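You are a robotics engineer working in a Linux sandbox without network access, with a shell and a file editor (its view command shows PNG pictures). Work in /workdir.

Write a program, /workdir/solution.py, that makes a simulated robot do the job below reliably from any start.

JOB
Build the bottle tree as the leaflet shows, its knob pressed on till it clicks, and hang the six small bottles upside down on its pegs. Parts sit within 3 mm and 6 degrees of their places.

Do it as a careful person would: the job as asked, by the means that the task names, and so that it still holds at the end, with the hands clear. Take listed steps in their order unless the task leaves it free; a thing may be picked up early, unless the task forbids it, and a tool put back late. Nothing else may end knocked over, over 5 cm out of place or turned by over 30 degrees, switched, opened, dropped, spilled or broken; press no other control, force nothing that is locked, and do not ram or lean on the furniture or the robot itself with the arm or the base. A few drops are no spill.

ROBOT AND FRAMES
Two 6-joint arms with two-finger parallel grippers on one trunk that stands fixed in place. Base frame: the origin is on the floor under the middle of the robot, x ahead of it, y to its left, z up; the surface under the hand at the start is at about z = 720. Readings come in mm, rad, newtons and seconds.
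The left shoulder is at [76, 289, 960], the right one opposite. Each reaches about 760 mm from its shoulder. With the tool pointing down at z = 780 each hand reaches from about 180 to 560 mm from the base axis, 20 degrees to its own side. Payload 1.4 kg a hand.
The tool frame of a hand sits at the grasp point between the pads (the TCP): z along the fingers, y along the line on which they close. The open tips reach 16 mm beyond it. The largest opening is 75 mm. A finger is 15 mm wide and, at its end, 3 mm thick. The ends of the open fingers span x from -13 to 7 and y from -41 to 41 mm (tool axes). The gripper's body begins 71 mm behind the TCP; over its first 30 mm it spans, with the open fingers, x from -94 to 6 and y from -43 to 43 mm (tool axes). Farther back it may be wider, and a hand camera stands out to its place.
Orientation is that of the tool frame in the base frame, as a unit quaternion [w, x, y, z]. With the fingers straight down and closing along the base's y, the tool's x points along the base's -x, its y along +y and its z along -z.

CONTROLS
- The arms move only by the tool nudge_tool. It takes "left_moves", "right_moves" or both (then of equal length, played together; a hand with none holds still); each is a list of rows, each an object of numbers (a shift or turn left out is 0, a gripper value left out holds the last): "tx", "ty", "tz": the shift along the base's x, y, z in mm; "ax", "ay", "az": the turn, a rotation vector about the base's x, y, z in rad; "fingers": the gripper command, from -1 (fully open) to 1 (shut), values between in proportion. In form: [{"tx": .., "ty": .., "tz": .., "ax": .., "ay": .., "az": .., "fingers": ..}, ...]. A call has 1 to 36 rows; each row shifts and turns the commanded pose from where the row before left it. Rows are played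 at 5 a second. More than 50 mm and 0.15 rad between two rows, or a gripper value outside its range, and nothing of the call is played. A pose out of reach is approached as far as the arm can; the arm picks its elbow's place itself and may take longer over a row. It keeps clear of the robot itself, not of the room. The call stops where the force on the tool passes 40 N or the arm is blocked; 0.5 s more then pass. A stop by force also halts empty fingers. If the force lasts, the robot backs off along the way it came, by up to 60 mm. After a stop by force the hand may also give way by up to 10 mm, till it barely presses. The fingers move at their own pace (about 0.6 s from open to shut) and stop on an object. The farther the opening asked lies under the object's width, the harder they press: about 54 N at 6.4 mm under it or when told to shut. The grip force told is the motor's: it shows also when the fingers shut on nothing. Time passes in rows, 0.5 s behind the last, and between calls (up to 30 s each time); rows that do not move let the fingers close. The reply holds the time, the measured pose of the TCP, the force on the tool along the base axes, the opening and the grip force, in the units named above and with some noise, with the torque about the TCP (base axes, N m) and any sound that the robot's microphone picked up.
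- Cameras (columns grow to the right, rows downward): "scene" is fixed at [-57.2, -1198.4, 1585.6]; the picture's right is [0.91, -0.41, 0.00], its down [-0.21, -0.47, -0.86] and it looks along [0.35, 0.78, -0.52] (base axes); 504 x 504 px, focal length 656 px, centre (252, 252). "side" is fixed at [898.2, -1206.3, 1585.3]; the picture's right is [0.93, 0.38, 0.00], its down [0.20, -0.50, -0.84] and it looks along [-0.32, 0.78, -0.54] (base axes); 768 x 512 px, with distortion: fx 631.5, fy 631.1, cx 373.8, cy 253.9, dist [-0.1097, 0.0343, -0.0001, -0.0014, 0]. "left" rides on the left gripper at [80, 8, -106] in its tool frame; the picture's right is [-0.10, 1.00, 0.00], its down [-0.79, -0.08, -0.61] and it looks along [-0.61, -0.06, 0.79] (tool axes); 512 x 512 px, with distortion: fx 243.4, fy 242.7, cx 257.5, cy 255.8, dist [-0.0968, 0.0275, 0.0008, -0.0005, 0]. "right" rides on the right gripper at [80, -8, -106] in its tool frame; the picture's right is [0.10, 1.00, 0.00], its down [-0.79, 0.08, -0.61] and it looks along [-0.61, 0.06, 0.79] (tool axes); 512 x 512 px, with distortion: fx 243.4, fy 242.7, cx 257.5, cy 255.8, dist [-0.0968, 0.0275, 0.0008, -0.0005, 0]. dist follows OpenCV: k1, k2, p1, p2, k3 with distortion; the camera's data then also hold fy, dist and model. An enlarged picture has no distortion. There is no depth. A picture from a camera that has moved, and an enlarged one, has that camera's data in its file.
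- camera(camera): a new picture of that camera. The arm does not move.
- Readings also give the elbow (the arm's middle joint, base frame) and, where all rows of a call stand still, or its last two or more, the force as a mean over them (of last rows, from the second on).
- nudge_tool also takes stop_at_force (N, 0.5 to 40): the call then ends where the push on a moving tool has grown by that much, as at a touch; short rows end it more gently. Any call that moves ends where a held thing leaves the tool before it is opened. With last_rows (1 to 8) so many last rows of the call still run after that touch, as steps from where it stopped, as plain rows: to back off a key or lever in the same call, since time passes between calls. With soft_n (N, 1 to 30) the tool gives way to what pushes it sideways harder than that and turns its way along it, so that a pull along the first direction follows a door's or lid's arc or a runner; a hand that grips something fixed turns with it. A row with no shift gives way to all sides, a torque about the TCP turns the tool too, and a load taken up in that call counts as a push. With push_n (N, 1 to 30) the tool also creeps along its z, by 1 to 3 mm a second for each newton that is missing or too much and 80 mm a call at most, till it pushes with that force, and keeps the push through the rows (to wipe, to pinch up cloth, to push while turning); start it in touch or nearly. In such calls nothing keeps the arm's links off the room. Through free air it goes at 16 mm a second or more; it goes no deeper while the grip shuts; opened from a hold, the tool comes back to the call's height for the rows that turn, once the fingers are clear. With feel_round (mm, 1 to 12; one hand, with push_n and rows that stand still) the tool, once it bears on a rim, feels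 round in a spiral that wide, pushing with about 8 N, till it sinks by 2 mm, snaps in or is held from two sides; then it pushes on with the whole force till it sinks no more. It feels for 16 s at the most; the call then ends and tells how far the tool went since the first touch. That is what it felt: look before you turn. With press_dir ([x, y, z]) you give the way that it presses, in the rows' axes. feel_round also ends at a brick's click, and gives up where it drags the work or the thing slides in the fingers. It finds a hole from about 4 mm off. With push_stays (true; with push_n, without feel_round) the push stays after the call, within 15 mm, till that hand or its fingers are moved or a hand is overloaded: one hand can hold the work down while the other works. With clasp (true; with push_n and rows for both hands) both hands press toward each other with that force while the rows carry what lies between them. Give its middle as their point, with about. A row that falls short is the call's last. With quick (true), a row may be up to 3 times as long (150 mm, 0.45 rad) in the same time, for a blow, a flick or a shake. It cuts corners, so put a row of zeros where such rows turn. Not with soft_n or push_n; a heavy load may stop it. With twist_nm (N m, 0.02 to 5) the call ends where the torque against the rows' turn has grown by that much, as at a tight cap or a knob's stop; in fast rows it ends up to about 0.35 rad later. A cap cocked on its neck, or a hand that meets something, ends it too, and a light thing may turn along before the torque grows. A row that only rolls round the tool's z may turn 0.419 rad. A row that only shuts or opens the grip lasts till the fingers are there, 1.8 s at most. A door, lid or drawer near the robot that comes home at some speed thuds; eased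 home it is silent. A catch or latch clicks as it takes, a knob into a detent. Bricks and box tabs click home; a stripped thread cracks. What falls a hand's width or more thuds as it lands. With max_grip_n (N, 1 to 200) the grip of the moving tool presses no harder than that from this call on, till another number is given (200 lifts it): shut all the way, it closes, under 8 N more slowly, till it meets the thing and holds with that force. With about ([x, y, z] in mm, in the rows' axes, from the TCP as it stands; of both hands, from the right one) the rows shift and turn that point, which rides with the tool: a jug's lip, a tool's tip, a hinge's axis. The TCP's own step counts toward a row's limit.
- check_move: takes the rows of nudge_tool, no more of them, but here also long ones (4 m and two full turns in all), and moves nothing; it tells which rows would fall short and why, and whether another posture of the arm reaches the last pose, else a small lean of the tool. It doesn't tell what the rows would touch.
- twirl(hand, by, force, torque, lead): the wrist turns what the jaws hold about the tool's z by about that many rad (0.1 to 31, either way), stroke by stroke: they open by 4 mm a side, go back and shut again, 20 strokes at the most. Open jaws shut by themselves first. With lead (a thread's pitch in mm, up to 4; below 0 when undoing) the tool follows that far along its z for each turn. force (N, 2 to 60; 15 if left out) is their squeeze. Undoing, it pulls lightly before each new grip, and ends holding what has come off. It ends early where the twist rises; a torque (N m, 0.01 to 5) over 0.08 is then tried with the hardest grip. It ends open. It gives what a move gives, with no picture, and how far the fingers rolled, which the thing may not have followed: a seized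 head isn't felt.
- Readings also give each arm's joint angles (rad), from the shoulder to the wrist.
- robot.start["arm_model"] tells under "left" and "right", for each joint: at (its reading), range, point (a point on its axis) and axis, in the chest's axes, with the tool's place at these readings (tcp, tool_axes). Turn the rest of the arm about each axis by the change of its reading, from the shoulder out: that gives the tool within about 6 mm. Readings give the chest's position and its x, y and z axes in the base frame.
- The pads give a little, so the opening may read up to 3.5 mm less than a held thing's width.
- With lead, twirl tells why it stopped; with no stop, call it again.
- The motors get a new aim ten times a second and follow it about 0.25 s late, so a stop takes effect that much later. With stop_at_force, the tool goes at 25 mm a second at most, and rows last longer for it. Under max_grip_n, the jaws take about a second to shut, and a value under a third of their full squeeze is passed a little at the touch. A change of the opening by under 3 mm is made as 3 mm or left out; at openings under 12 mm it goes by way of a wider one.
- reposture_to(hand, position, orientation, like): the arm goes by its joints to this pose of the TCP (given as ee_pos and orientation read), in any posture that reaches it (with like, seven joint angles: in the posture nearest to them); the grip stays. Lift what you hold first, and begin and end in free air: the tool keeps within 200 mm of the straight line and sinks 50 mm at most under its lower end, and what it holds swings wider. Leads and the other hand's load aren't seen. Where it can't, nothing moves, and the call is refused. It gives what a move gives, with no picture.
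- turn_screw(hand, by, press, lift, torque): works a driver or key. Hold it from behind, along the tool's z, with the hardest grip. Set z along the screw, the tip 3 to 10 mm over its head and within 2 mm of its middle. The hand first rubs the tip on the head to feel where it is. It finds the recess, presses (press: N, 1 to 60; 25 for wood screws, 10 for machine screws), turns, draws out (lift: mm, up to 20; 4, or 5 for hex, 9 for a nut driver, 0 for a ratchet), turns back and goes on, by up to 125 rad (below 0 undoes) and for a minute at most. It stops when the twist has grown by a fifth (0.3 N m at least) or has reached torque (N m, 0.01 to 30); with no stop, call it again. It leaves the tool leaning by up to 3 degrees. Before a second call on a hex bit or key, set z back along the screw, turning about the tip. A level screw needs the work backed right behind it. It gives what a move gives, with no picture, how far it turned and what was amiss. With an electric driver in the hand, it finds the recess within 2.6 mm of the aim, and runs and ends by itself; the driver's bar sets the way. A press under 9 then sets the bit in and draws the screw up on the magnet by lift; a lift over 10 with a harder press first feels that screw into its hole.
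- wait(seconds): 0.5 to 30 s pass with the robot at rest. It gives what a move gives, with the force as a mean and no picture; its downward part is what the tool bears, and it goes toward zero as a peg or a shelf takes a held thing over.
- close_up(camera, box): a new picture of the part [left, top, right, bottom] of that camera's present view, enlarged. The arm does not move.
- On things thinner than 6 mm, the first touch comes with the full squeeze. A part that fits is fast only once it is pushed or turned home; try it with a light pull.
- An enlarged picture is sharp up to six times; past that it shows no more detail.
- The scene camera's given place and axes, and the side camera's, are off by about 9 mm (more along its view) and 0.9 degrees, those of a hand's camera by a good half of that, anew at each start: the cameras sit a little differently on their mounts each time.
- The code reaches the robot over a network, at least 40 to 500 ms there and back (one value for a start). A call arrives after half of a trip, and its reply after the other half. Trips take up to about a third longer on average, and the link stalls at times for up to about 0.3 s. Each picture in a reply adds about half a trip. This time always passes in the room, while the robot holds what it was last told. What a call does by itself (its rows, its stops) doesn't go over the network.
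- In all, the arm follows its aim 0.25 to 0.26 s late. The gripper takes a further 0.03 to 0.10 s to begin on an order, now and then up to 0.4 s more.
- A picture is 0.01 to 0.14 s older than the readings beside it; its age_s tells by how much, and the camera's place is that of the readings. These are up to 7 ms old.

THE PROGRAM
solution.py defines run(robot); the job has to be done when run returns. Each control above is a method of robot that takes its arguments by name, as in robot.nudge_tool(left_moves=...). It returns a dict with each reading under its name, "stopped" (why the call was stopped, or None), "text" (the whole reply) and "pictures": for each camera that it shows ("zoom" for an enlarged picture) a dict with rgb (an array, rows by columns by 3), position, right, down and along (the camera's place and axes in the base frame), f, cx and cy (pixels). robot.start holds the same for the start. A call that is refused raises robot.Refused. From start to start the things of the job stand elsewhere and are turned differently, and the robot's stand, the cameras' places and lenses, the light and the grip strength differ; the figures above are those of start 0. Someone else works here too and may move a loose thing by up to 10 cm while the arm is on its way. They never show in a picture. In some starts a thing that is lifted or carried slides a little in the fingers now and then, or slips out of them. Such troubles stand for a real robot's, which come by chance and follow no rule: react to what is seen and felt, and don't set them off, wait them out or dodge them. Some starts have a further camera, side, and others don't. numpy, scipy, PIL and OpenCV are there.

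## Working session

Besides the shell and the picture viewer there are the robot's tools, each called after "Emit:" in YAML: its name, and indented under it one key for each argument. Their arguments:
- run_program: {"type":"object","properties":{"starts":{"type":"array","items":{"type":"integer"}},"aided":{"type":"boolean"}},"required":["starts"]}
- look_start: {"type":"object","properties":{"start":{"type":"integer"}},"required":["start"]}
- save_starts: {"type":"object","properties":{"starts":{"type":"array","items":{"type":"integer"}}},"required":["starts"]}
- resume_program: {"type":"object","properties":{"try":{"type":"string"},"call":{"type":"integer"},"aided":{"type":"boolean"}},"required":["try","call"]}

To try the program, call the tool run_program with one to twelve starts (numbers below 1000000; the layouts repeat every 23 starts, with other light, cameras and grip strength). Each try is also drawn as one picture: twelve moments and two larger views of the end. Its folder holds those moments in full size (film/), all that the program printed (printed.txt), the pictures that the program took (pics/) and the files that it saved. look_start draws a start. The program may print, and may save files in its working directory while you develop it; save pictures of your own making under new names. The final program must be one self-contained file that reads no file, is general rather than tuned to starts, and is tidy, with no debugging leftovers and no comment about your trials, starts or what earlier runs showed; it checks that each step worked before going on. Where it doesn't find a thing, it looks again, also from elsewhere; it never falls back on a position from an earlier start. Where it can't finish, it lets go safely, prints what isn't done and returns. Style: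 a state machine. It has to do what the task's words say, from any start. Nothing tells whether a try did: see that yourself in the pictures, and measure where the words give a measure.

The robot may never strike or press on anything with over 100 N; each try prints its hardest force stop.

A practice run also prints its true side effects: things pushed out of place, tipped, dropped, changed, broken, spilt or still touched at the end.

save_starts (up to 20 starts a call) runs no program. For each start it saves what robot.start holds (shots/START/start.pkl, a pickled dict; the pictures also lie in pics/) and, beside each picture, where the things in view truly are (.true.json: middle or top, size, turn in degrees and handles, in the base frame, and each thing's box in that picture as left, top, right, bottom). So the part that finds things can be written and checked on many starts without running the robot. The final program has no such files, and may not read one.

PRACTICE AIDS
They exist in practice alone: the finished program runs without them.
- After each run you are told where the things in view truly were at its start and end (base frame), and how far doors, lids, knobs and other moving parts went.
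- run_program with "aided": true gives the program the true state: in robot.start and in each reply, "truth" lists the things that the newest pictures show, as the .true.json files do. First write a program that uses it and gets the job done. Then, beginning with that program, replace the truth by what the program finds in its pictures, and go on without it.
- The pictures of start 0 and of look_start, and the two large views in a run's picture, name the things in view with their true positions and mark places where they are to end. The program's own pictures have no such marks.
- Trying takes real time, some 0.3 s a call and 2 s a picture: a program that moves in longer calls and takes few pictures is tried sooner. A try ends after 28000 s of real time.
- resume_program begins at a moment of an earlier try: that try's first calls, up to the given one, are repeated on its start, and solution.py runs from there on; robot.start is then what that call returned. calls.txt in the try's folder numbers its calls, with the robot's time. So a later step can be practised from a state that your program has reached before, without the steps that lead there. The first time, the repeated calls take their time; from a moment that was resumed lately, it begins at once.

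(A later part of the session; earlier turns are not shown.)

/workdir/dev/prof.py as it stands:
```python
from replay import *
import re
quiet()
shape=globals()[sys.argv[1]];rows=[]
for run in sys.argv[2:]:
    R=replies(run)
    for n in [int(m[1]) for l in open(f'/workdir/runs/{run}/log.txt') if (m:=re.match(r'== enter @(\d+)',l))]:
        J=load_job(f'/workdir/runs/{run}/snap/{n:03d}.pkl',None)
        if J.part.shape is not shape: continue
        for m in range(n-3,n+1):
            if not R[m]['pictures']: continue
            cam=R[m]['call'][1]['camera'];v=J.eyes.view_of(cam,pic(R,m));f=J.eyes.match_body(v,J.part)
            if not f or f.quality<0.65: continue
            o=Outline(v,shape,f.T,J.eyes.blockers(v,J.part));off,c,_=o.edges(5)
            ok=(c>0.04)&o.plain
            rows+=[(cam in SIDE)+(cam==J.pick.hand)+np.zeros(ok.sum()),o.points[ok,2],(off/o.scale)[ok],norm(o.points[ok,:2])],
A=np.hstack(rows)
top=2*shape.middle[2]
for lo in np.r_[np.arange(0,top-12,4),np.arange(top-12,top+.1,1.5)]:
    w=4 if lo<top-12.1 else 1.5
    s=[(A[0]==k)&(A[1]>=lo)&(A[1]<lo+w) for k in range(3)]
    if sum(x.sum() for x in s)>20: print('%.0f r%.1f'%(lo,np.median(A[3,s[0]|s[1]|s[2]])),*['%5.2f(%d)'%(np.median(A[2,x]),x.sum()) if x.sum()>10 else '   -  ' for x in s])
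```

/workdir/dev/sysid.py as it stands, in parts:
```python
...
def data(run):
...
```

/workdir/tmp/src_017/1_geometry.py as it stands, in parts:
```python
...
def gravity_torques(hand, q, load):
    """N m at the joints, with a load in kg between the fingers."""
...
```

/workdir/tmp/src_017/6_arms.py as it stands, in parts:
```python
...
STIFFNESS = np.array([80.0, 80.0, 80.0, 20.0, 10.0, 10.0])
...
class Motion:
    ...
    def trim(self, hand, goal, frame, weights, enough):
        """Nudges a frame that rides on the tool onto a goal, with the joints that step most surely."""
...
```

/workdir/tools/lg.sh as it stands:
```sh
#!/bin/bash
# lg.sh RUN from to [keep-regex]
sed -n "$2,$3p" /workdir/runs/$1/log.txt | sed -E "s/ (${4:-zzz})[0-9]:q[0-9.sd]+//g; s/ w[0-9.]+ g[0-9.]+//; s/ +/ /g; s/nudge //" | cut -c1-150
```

```bash
cd /workdir/dev && export OMP_NUM_THREADS=1 OPENBLAS_NUM_THREADS=1 && python prof.py PEG 018_start9 018_start3 018_start1 018_start6 | head -16; python prof.py KNOB 018_start9 018_start3 018_start1 018_start6; cd ..; tools/lg.sh 018_start1 1060 1235 'knob|peg|hold' | sed -E 's/ bott[01234]:q[0-9.sd]+//g' | grep -v "^ #[0-9]* t[0-9]* [lr]2 " | head -150
```

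```text
0 r5.1  0.02(170) -0.05(110)  0.04(347)
4 r7.5  0.02(131)  0.09(85)  0.05(339)
8 r7.5  0.05(74)  0.06(47)  0.06(159)
12 r7.5  0.04(77)  0.06(46)  0.05(169)
16 r7.5  0.04(77)  0.08(48)  0.04(169)
20 r7.5  0.06(82)  0.06(51)  0.05(172)
24 r7.5  0.05(85)  0.07(50)  0.05(166)
28 r7.5  0.05(80)  0.07(49)  0.05(165)
32 r7.5  0.05(83)  0.06(52)  0.05(170)
36 r7.5  0.03(88)  0.06(43)  0.04(167)
40 r7.5  0.04(91)  0.01(42)  0.04(170)
44 r7.5  0.04(92)  0.01(44)  0.04(173)
48 r7.5  0.03(89)  0.02(41)  0.04(165)
52 r7.5  0.03(87) -0.00(36)  0.04(155)
56 r7.5  0.03(97) -0.00(37) -0.02(72)
60 r7.5  0.04(95) -0.02(37) -0.02(24)
0 r15.0  0.03(147)  0.08(36)  0.09(213)
4 r14.3    -      -    0.04(31)
8 r13.9    -      -    0.04(30)
24 r20.0  0.04(23)    -    0.06(101)
33 r19.1    -      -   -0.08(12)
34 r17.8    -      -    0.07(64)
36 r15.4    -      -    0.09(117)
 #701 look right f1374 tier0:q0.87
 #701 look scene f2659 foot0:q0.83e(-9,3,-1)
 #701 look side f3220 bott5:q0.62s12e(-9,5,-2)
 #701 look left f666 bott5:q0.85e(-9,4,-2)
== enter @701 t989 cpu89 
 trim [-4.4 3.6 3.5 0.5 0.2 1.4] -> [ 0.2 -0.3 0.4 -0.2 -0.6 3.3]
 #707 look left f663 bott5:q0.86e(-8,3,-2)
 miss [ 0.7 -0.7 94. -0.2 -0.6 3.5] sd [0.3 0.4 0.4]
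 #708 t998 l5 p[ 573. 94.6 1090.1] F[7.4 0.4 2.4]
 miss [-2.4 3.5 86.9 0.8 0.5 -0.3] sd [0.6 0.6 0.6]
 settled bott5 [ 2.2 -8.3 4.3 -1.9 -0.2 -0.4]
 #709 look left f644 bott5:q0.82e(-5,-2,-3)
 miss [-1.7 4.6 84.6 -0.6 0.7 0.3] sd [0.5 1.2 0.6]
 #710 t1000 l6 p[ 569. 106.8 1095.9] F[ 2.5 -1.5 -3.7]
 miss [-2.5 -4.3 93.4 -1.2 0.1 0.4] sd [0.7 1.3 0.8]
 settled bott5 [ 3.7 -11.6 7. -2.6 -1. 0.1]
 #711 look left f694 bott5:q0.88e(1,-10,-8)
 miss [-2. -6.4 86.8 -1.6 0.2 3.5] sd [0.5 1.1 0.7]
 trim [-2. -6.4 -5.7 -1.6 0.2 3.5] -> [ 0.4 0.2 -0.9 -0.3 0.5 2.6]
 #715 look left f681 bott5:q0.86d2e(0,-10,-6)
 miss [ 1.3 0.7 93.4 -0.2 0.3 2.5] sd [0.4 0.8 0.6]
 trim [ 1.3 0.7 0.9 -0.2 0.3 2.5] -> [-0. -0.4 0.2 -0.6 0.7 2.2]
 #718 look left f690 bott5:q0.86e(-2,-9,-8)
 miss [-0.4 2.1 93.4 -0.3 0.8 2.2] sd [0.4 0.8 0.6]
 #719 t1009 l5 p[ 570. 99.5 1090. ] F[ 9.6 -0.2 1.9]
 miss [-2.6 0.8 79.2 -0.1 -0. 0.6] sd [0.7 0.9 0.9]
 #720 look left f666 bott5:q0.75e(0,-10,-7)
 miss [-5.9 14. 81.1 -2.9 -0.2 -4.5] sd [1. 2.2 1. ]
 #721 t1012 l8 p[ 553.7 110.9 1109.8] F[ 8. -0.5 2. ]
 miss [ 0.4 2.2 99.3 0. 0.1 -0.1] sd [1.3 2.3 1.2]
 #722 look left f1292 bott5:q0.87e(1,-11,-6)
 miss [ -2.4 5.1 101.4 -0.5 0.1 -1.2] sd [1.3 3.1 1.3]
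 trim [-2.4 5.1 8.9 -0.5 0.1 -1.2] -> [ 0.3 0.5 -0.1 -1.4 0.6 -2.7]
 #725 look left f694 bott5:q0.82d2e(1,-10,-9)
 miss [ 1.3 -2.5 89.9 0.6 0.3 0.6] sd [1. 1.4 0.8]
 trim [ 1.3 -2.5 -2.6 0.6 0.3 0.6] -> [-0.3 0. -3.3 0.7 -0.9 3.5]
 #729 look left f681 bott5:q0.86e(1,-9,-9)
 miss [-0.1 -0.1 89.1 0.7 -1.1 3.5] sd [0.9 1.2 0.7]
 #730 t1020 l5 p[ 553.2 99.1 1095. ] F[-7.7 1.5 -4.7]
 miss [-1.3 0.6 81.4 0.1 0.1 0. ] sd [1. 1.2 0.8]
 #731 look left f678 bott5:q0.83e(-0,-10,-9)
 miss [-3.2 0.6 82.7 -0.8 0.2 -0.3] sd [1. 1.5 0.8]
== feed @731 t1020 cpu92 
== press @731 t1020 cpu92 
 press F3.0 rows 20 twist 10
 #732 t1026 l21 p[ 549.9 99.4 1089.3] F[4.4 1.9 1.5]
 miss [-7.1 -0.3 76.8 -0.1 0.5 0.8] sd [1.2 1.5 0.9]
 #734 look left f673 tier0:q0.68s17d22 bott5:q0.90e(-1,-11,-10)
 miss [ 9.8 -1.8 63.9 3.5 1.1 5.8] sd [0.6 1.1 1. ]
 press F3.0 rows 20 twist 10
 #735 t1032 l21 p[ 561.1 98.5 1060.3] F[10.1 -1. -0.3]
 miss [ 0.5 -6.4 41.7 -2.2 -0.7 0.4] sd [1. 1.3 1.2]
 #737 look left f654 bott5:q0.65s19d4e(-3,-13,-4)
 miss [ -5.7 -20.1 53.8 2.2 -0.1 3.1] sd [0.9 1.9 0.8]
 !! SETBACK the bottle does not go home
== recover @737 t1033 cpu93 
 #738 t1036 l7 p[ 579.1 114.6 1110.4] F[-9.7 0.6 -6.9]
== choose @738 t1036 cpu93 
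== survey @738 t1036 cpu93 
 settled foot0 [ 1.2 5. -0.1 -0. -0. 0.2]
 confirm foot0 True
 confirm tier0 True
 settled bott4 [-0.3 -0.9 -3.9 0.6 -0.9 1.2]
 confirm bott4 True
 settled peg5 [-0.8 -1.1 -0.9 3.9 0.8 1.5]
 confirm peg5 True
== choose @742 t1036 cpu94 
== approach @742 t1036 cpu94 left bott5
 #743 t1039 l5 p[ 577. 128.2 1114.1] F[-0.3 -1.3 -4.7]
 #744 look left f243 bott5:q0.82s12d16e(-8,4,1)
 confirm tier0 True
 miss [ -5.3 -6.5 124.6 4.2 -1.2 0.7] sd [0.8 0.9 0.6]
 #749 t1043 l8 p[ 585.2 104. 1090. ] F[-11.7 2.1 -8.2]
 #753 look right f1362 tier0:q0.73
 #753 look scene f2659 foot0:q0.89e(-9,3,-1)
 #753 look side f3220 bott5:q0.55e(-8,3,-1)
 #753 look left f715 tier0:q0.63s17 bott5:q0.88e(-8,4,-1)
== enter @753 t1043 cpu96 
 trim [-4.1 -2.7 7. 0. 0.7 0.7] -> [-0.2 0.4 -3.6 -0.5 -0.5 8.1]
 #760 look left f690 foot0:q1.00e(-9,3,-1) tier0:q0.34 bott5:q0.73e(-8,4,1)
 miss [-0.4 0.7 88.9 -0.5 -0.5 8. ] sd [0.4 0.5 0.4]
 #761 t1054 l7 p[ 586.6 97. 1087.3] F[12. -1. 4.3]
 miss [ 0.9 4.5 88.9 1.4 0.2 -0.7] sd [0.9 0.7 0.8]
 #762 look left f670 bott5:q0.94e(-9,4,1)
 miss [ 2. 2.9 88.5 1.4 0.1 -0.5] sd [0.7 1.3 0.6]
 #763 t1056 l5 p[ 589.5 104.9 1090.1] F[-9.6 -0.5 -6.7]
 miss [-2.1 0.1 97. 0. 0.3 0.1] sd [1. 1.5 0.9]
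 #764 look left f702 tier0:q0.63d2 bott5:q0.94e(-7,3,1)
 miss [-2.2 -0.9 97.6 -0.6 0.5 -0.4] sd [0.8 1.4 0.7]
 trim [-2.2 -0.9 5.1 -0.6 0.5 -0.4] -> [-1.3 -2.2 -1.7 -0.7 -0.2 2.6]
 #771 look left f698 tier0:q0.70 bott5:q0.90s10d2e(-9,3,0)
 miss [-2.5 -0.7 92.4 -0.5 -0. 2.9] sd [0.7 1.3 0.6]
 trim [-2.5 -0.7 -0.1 -0.5 -0. 2.9] -> [ 0.1 -0.1 -0.7 -0.5 -0.4 4.5]
 #775 look left f690 tier0:q0.68s18 bott5:q0.91e(-8,3,0)
 miss [ 1.7 -0.6 91.6 -0.5 -0.4 4.3] sd [0.6 1.2 0.6]
 #776 t1069 l5 p[ 586.1 94.2 1086.5] F[10.5 1.1 5. ]
 miss [ 2.7 4.6 88. 1.4 0.2 -0.8] sd [0.9 1.3 0.8]
 #777 look left f659 bott5:q0.95e(-8,3,0)
 miss [ 3.1 2.7 87.6 2.6 -0.3 -0. ] sd [0.9 1.6 0.7]
 #778 t1071 l5 p[ 593.6 105.2 1089.3] F[-11.1 0.1 -7.5]
 miss [-2.2 0.4 96.8 0. 0.1 0. ] sd [1.3 1.9 1. ]
 #779 look left f698 bott5:q0.95d2e(-5,3,5)
 miss [-3.4 -3.3 99.2 -0. 0.2 0.2] sd [1. 1.8 0.8]
 trim [-3.4 -3.3 6.7 -0. 0.2 0.2] -> [-0.1 -0.3 -2. -0.5 -1. 6. ]
 #783 look left f685 bott5:q0.86e(-5,2,4)
 miss [-1.2 -0.3 89.9 -0.8 -1. 5.9] sd [0.7 1.6 0.7]
 #784 t1077 l6 p[ 593.5 92.8 1085.1] F[10.7 -0.3 4.9]
 miss [ 0.6 4.9 89.4 1.4 0.2 -0.3] sd [1.1 1.6 0.9]
 #785 look left f662 bott5:q0.94e(-7,3,2)
 miss [ 0.1 8.2 89.5 0.9 0. -1.3] sd [0.9 1.7 0.7]
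 #786 t1079 l5 p[ 590.3 102.2 1090.8] F[-11.1 -0.3 -7. ]
 miss [-1. -0.8 97.4 0. 0.5 -0.3] sd [1.1 1.9 0.9]
 #787 look left f702 tier0:q0.65 bott5:q0.94e(-8,3,1)
 miss [ 0.7 0.6 97.1 -0.4 0.7 -0.7] sd [1. 1.8 0.7]
 trim [ 0.7 0.6 4.6 -0.4 0.7 -0.7] -> [-0.1 -0.5 2.9 -0.9 0. 1.4]
 #790 look left f698 tier0:q0.76 bott5:q0.92e(-7,4,1)
 miss [ 0.1 -0.3 95.4 -1. 0. 1.6] sd [0.8 1.7 0.7]
 #791 t1084 l6 p[ 588.6 97.1 1084. ] F[10.4 1.1 4.7]
 miss [-0.9 5.6 87.6 1.3 0.1 0.3] sd [1.1 1.8 1. ]
 #792 look left f659 bott5:q0.91e(-9,3,1)
 miss [ 0.4 6.2 87.4 2.5 -0.3 1.2] sd [1. 2. 0.7]
 #793 t1086 l5 p[ 591.9 105.4 1090.1] F[-11.4 0. -7.5]
 miss [-1.5 0.7 97.2 0.3 0.3 -0. ] sd [1.4 2.2 1. ]
 #794 look left f698 tier0:q0.61d2 bott5:q0.94e(-5,3,2)
 miss [-3.4 -0.6 97.2 -1.2 0.4 -1. ] sd [1.1 2.1 0.8]
 !! SETBACK the bottle does not go onto its seat
== recover @794 t1086 cpu99 
 !! SETBACK the left hand cannot reach there
== recover @794 t1086 cpu99 
== choose @794 t1086 cpu99 
== survey @794 t1086 cpu99 
 confirm foot0 True
 confirm tier0 True
 confirm peg5 True
== choose @798 t1086 cpu100 
== approach @798 t1086 cpu100 left bott5
 #799 t1090 l5 p[ 592.1 115.1 1104.8] F[-9.9 -0.9 -5.9]
 #800 look left f243 bott5:q0.79e(-5,3,1)
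 confirm tier0 True
```

```bash
cd /workdir/dev && export OMP_NUM_THREADS=1 OPENBLAS_NUM_THREADS=1 && cat > sysid2.py <<'EOF'
from sysid import *
np.set_printoptions(precision=2,suppress=True,linewidth=200)
S=[]
for ri,run in enumerate(('018_start3','018_start1','018_start9','018_start6')):
    D=data(run)
    for d in D:
        if np.abs(d['aims'][-1]-d['q']).max()>0.15 or d['st'] in('press','feed','release','recover'): continue
        n=len(d['aims'])-1
        if n<2 or (d['st']=='enter' and n>2) or (d['st']=='turn' and d['g']>20) or (d['st']=='hand_over' and n==2 and d['g']>20): continue
        bott=d['g']>30 and (abs(d['w']-25)<2 or abs(d['w']-52)<2);tier=d['g']>30 and abs(d['w']-47)<2
        tau=gravity_torques(d['h'],d['q'],0);u=gravity_torques(d['h'],d['q'],1)-tau
        dq=d['q']-d['q0'] if n==2 else d['aims'][-1]-d['aims'][-4]
        for j in range(6):
            if abs(dq[j])>(0.002 if n==2 else 0.012): S.append((2*ri+(d['h']=='left'),j,d['n'],n,np.sign(dq[j]),tau[j],u[j]*bott,u[j]*tier,1000*(d['aims'][-1,j]-d['q'][j]),abs(dq[j])))
S=np.array(S)
for j in range(6):
    s=S[S[:,1]==j];g=np.eye(8)[s[:,0].astype(int)];w=s[:,4];trim=s[:,3]==2;long=s[:,3]>9
    A=np.c_[w,w*np.abs(s[:,5]+.2*s[:,6]),w*trim,w*long,-s[:,6],-s[:,7],-s[:,5],g,g*w[:,None],g*s[:,5:6],g*(w*np.abs(s[:,5]))[:,None]]
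    k=1000/STIFFNESS[j]
    pri=np.r_[[1e3]*7,[2]*8,[4]*8,[.06*k]*8,[.04*k]*8]
    c=np.linalg.solve(A.T@A/25+np.diag(pri**-2.),A.T@s[:,8]/25);r=s[:,8]-A@c
    pair=(np.diff(s[:,2])<=2)&(np.diff(s[:,0])==0)&trim[1:];same=w[1:]==w[:-1]
    print('j%d n%d band %.1f fric %.2f trim %.1f long %.1f bott %.1f tier %.1f grav %.2f'%(j+1,len(s),*c[:7]),'| res trim %.1f mid %.1f long %.1f'%(r[trim].std(),r[~trim&~long].std(),r[long].std()),
          'corr same %.2f opp %.2f'%tuple(np.corrcoef(r[1:][pair&m],r[:-1][pair&m])[0,1] for m in (same,~same)))
    print('     const',c[7:15].round(0),'band',c[15:23].round(0),'grav',(c[23:31]/k).round(2))
EOF
python sysid2.py
```

```text
j1 n515 band 8.0 fric 0.00 trim -3.9 long -2.6 bott 0.0 tier 0.0 grav 0.00 | res trim 5.3 mid 3.1 long 5.0 corr same 0.67 opp 0.43
     const [-1. -0.  3. -2. -1. -2. -0. -4.] band [ 1. -1. -1.  1.  1.  0. -0. -1.] grav [0. 0. 0. 0. 0. 0. 0. 0.]
j2 n636 band 11.4 fric 1.62 trim -13.7 long -0.6 bott 2.4 tier 2.8 grav 0.19 | res trim 16.2 mid 6.7 long 8.4 corr same -0.40 opp 0.02
     const [ 0.  3. -2. -1.  2.  0.  0. -7.] band [ 4. -1. -3.  3. -3.  2. -0. -2.] grav [-0.   -0.02  0.03  0.01 -0.02 -0.01 -0.01  0.04]
j3 n687 band 12.6 fric 1.38 trim -17.9 long -2.0 bott 1.5 tier 1.4 grav 0.81 | res trim 10.7 mid 7.7 long 10.7 corr same 0.16 opp 0.25
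     const [-0. -2.  1. -2. -2.  2. -0. -0.] band [ 0. -1. -3. -1.  0.  1.  2.  2.] grav [ 0.05  0.   -0.04  0.05 -0.04 -0.03 -0.01  0.02]
j4 n770 band 22.1 fric 3.67 trim -14.5 long 4.8 bott 15.8 tier 16.4 grav -1.05 | res trim 15.2 mid 8.1 long 12.1 corr same 0.09 opp -0.17
     const [ 0.  3.  1.  0.  1. -7.  1. -1.] band [-3.  3. -9.  7.  6. -4.  1. -2.] grav [-0.06 -0.05 -0.06 -0.06 -0.01  0.08  0.04  0.12]
j5 n592 band 18.6 fric 2.70 trim -6.2 long 0.3 bott 19.5 tier 17.0 grav 5.63 | res trim 10.6 mid 5.6 long 5.9 corr same -0.28 opp -0.14
     const [-0. -2. -3.  3.  0.  1.  1.  2.] band [ 1. -1. -2. -1.  3. -0.  0.  1.] grav [-0.09 -0.01  0.02  0.04  0.03  0.03 -0.   -0.01]
j6 n717 band 17.8 fric 7.77 trim -2.5 long 1.1 bott 25.9 tier 121.1 grav 12.64 | res trim 6.7 mid 6.1 long 7.8 corr same -0.14 opp 0.12
     const [-1.  0.  0. -2. -1. -1.  0. -5.] band [ 4. -2. -3.  0.  3.  2. -1. -3.] grav [-0.03  0.02 -0.02  0.01  0.01  0.01  0.   -0.01]
```

```bash
cd /workdir/dev && export OMP_NUM_THREADS=1 OPENBLAS_NUM_THREADS=1 && sed -i "s#dq=d\['q'\]-d\['q0'\] if n==2 else#dq=(d['q']-d['q0'])*((d['aims'][2]-d['aims'][1])*np.sign(d['q']-d['q0'])>0.003)*(np.abs(d['aims'][2]+d['aims'][0]-2*d['aims'][1]).max()>0.002) if n==2 else#" sysid2.py && python sysid2.py
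```

```text
j1 n462 band 8.0 fric 0.00 trim -1.3 long -2.6 bott 0.0 tier 0.0 grav 0.00 | res trim 3.6 mid 3.1 long 5.0 corr same 0.55 opp 0.66
     const [-1.  0.  3. -3. -1. -2. -0. -4.] band [ 1. -1. -1.  1.  1. -0. -0. -1.] grav [0. 0. 0. 0. 0. 0. 0. 0.]
j2 n577 band 8.5 fric 2.06 trim -3.4 long -0.1 bott 2.0 tier 2.7 grav 0.24 | res trim 6.2 mid 6.4 long 8.1 corr same 0.28 opp 0.34
     const [ 0.  2. -2. -2.  1. -1.  0. -8.] band [ 2. -0. -1.  0. -2.  1.  0. -2.] grav [-0.04 -0.02  0.02 -0.   -0.02 -0.01 -0.01  0.07]
j3 n596 band 9.0 fric 1.96 trim -9.3 long -1.7 bott 2.0 tier 1.8 grav 0.96 | res trim 8.3 mid 7.7 long 10.4 corr same 0.59 opp -0.04
     const [-0. -2.  1. -0. -1.  2.  0. -0.] band [ 1. -1. -3. -2.  1.  1.  2.  2.] grav [ 0.05 -0.   -0.02  0.01 -0.06 -0.01  0.    0.02]
j4 n684 band 21.7 fric 5.46 trim -5.2 long 4.9 bott 16.2 tier 14.1 grav -1.65 | res trim 7.7 mid 8.0 long 11.8 corr same 0.22 opp 0.48
     const [-2.  1. -1. -3.  1. -6.  1. -1.] band [-4.  0. -8.  8.  6. -2.  0. -0.] grav [-0.06 -0.06 -0.05 -0.03 -0.01  0.07  0.04  0.12]
j5 n534 band 18.5 fric 5.70 trim -1.2 long -0.2 bott 19.6 tier 12.4 grav 6.97 | res trim 4.7 mid 5.5 long 5.6 corr same 0.25 opp 0.23
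     const [-1. -1. -3.  2. -0.  1.  1.  2.] band [-0. -2. -2. -0.  2.  2.  0.  0.] grav [-0.06 -0.    0.04  0.03  0.03  0.02  0.   -0.07]
j6 n694 band 17.8 fric 7.84 trim -1.0 long 1.2 bott 28.0 tier 181.9 grav 6.50 | res trim 4.2 mid 6.0 long 7.7 corr same -0.00 opp 0.17
     const [-1.  1.  1. -2. -0. -1.  0. -6.] band [ 3. -2. -2. -0.  4.  2. -1. -3.] grav [-0.01  0.02 -0.02 -0.   -0.01  0.04  0.   -0.01]
```

```bash
cd /workdir && tools/lg.sh 018_start9 1076 1095 | tr '\n' ';'; echo; tools/lg.sh 018_start1 1310 1326 | tr '\n' ';'; echo; tools/lg.sh 018_start1 20 32 'bott|peg'; tools/lg.sh 018_start1 217 230 'bott|knob|foot|tier'; grep -h "^  miss" -B1 runs/018_start{1,3,9}/log.txt >/dev/null; for s in 1 3 9; do awk '/^== fetch/{p=$NF} /^== check/{c=1} c&&/miss/{print p,$0;c=0}' runs/018_start$s/log.txt | grep bott | sed 's/ sd.*//'; done
```

```text
== choose @686 t1155 cpu82 ; #687 look scene f625 foot0:q0.98e(-0,-9,-2) hold0:q1.00 tier0:q0.79 bott0:q0.75 bott1:q0.81d2 bott2:q0.66 bott3:q0.82 bott4:q0.59s29 bott5:q0.95 knob;== inspect @687 t1155 cpu82 ; #688 t1164 l12 p[ 268.1 405.9 1050.5] F[ 0.8 -1.4 -3.9]; confirm tier0 True; confirm knob0 True; confirm bott1 True; confirm bott3 False; settled bott0 [ 0.8 -0.7 -5.2 0.8 0.1 0.2]; confirm bott0 True; confirm bott5 True; confirm bott4 True; confirm bott2 True; !! SETBACK a part is no longer on the tree;== recover @692 t1164 cpu84 ;== choose @692 t1164 cpu84 ; #693 look scene f625 foot0:q0.99e(-0,-10,-1) hold0:q1.00 tier0:q0.83 bott0:q0.70 bott1:q0.79 bott2:q0.70 bott3:q0.77 bott4:q0.63 bott5:q0.98 knob0:q0;== survey @693 t1164 cpu84 ; confirm foot0 True; confirm bott3 False;
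== choose @845 t1133 cpu105 ; #846 look scene f443 foot0:q0.96e(-7,3,-2) hold0:q1.00 bott1:q0.88 bott2:q0.78s13 bott4:q1.00s13 knob0:q0.90;== inspect @846 t1133 cpu106 ; #847 t1137 l11 p[ 316.9 332.5 1032.4] F[ 3.6 -1.3 3.2]; confirm tier0 True; confirm knob0 True; confirm bott0 False; settled bott3 [-0.9 0.9 -6.9 -1.6 -0.1 -0.4]; confirm bott3 False; confirm bott1 True; settled bott4 [-1.3 0.6 3. 0.5 -2.7 1.1]; confirm bott4 True; confirm bott5 True; settled bott2 [ 0.8 -1.2 0.6 -0.1 -0.1 0.4]; confirm bott2 True; !! SETBACK a part is no longer on the tree;== recover @851 t1137 cpu108 ;
 #15 look scene f443 foot0:q0.87e(-10,2,-1) hold0:q0.69 tier0:q0.92 knob0:q0.98
== fetch @15 t14 cpu10 left tier0
 #16 t28 r9 p[ 311.9 -333.5 1021.8] F[ 5. -0.1 2.8]
 #17 t31 l13 p[580. 156.8 836.9] F[-0.4 0.5 2.1]
 #18 look left f243 foot0:q0.89e(-10,2,-1) hold0:q0.84s15d2 tier0:q0.91
 !! SETBACK the upper tier has moved
== recover @18 t31 cpu11 
== choose @18 t31 cpu11 
 #19 look scene f443 foot0:q0.90e(-10,2,-1) hold0:q1.00 tier0:q0.90 knob0:q0.99
== fetch @19 t31 cpu11 left tier0
 #20 t36 l16 p[608.5 228. 848.2] F[0. 0.5 2.8]
 #21 look left f243 foot0:q0.82e(-9,2,-1) hold0:q0.94 tier0:q0.93 knob0:q1.00
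 #22 t38 l8 p[648. 179.2 814.1] F[-9.2 1.5 1.8]
 #137 look scene f443e(-9,2,0) hold0:q0.98 peg0:q1.00 peg2:q1.00 peg3:q0.99 peg4:q1.00 peg5:q1.00
== fetch @137 t161 cpu20 right peg0
 #138 t167 l14 p[ 319.8 335.1 1030.8] F[ 0.8 -2.9 -3.4]
 #139 t171 r17 p[453.2 130.2 848.9] F[-6.3 -6.3 0.7]
 #140 look right f243e(-9,2,-0) hold0:q0.97d4 peg0:q0.74d4 peg1:q0.89 peg2:q0.56d4 peg3:q0.85d4 peg5:q0.78d4
 !! SETBACK the peg has moved
== recover @140 t171 cpu21 
== choose @140 t171 cpu21 
 #141 look scene f443e(-10,2,-0) hold0:q0.96s11d4 peg0:q1.00d3 peg2:q1.00d3 peg3:q0.99d4 peg4:q1.00d4 peg5:q1.00d4
== fetch @141 t171 cpu21 right peg0
 #142 t173 r4 p[458. 133.5 876.6] F[-0.3 1.2 -3.7]
 #143 look right f243e(-9,3,-0) hold0:q0.97 peg0:q0.86 peg1:q0.89 peg2:q0.74 peg3:q0.93 peg4:q0.60 peg5:q0.96
 #144 t176 r7 p[491.7 171. 829.4] F[-4.9 -6.7 0.8]
 #145 look right f472 hold0:q0.98 peg0:q0.98
bott0   miss [-1.9  0.7  0.2 -0.5  6.1 -0.1]
bott1   miss [ 0.4  0.1 -0.9 -2.  -4.5  0.1]
bott3   miss [ 2.6 -0.1 -5.  -6.2 -2.8  0.2]
bott2   miss [-0.8 -0.6 -1.4  5.8 -4.5  0.1]
bott4   miss [-1.3 -0.5 -1.7 -4.1  8.7  0. ]
bott5   miss [-2.1 -3.2  0.2 -2.8 -8.3  0. ]
bott0   miss [ 1.1 -0.   0.6 -4.1 -3.2  0.1]
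bott3   miss [-1.6 -0.1 -2.2 -6.1  5.9 -0. ]
bott1   miss [ 1.5  0.6 -5.4 -3.4 -5.5  0.1]
bott2   miss [ 0.8  0.5  0.2 -8.2 -1.3  0.1]
bott4   miss [-0.8  0.7  1.2  5.5 -0.7  0. ]
bott5   miss [ 0.7 -0.9  1.1  0.2 -8.2  0.2]
bott0   miss [ 1.1 -3.1 -6.1  2.7 -6.2 -0. ]
bott1   miss [ 1.6 -0.8  0.2 -5.5  1.  -0.1]
bott3   miss [ 0.2  1.1  0.7  4.6 -3.2  0. ]
bott2   miss [ 0.3 -1.9  0.8  7.1 -5.6 -0. ]
bott4   miss [-0.2 -2.5  0.  -2.4  5.9 -0. ]
bott5   miss [-1.3  0.3  1.7 -1.3  7.6 -0.3]
```

```bash
cd /workdir; wc -l src/*; ls runs | tail -12
```

```text
   175 src/1_geometry.py
   255 src/2_shapes.py
   152 src/3_belief.py
   265 src/4_vision.py
   231 src/5_eyes.py
   228 src/6_arms.py
   423 src/7_planner.py
   502 src/8_job.py
   214 src/debug.py
  2445 total
013_start0
013_start101
013_start103
013_start6
014_start6
015_start6
016_start6
017_start6
018_start1
018_start3
018_start6
018_start9
```

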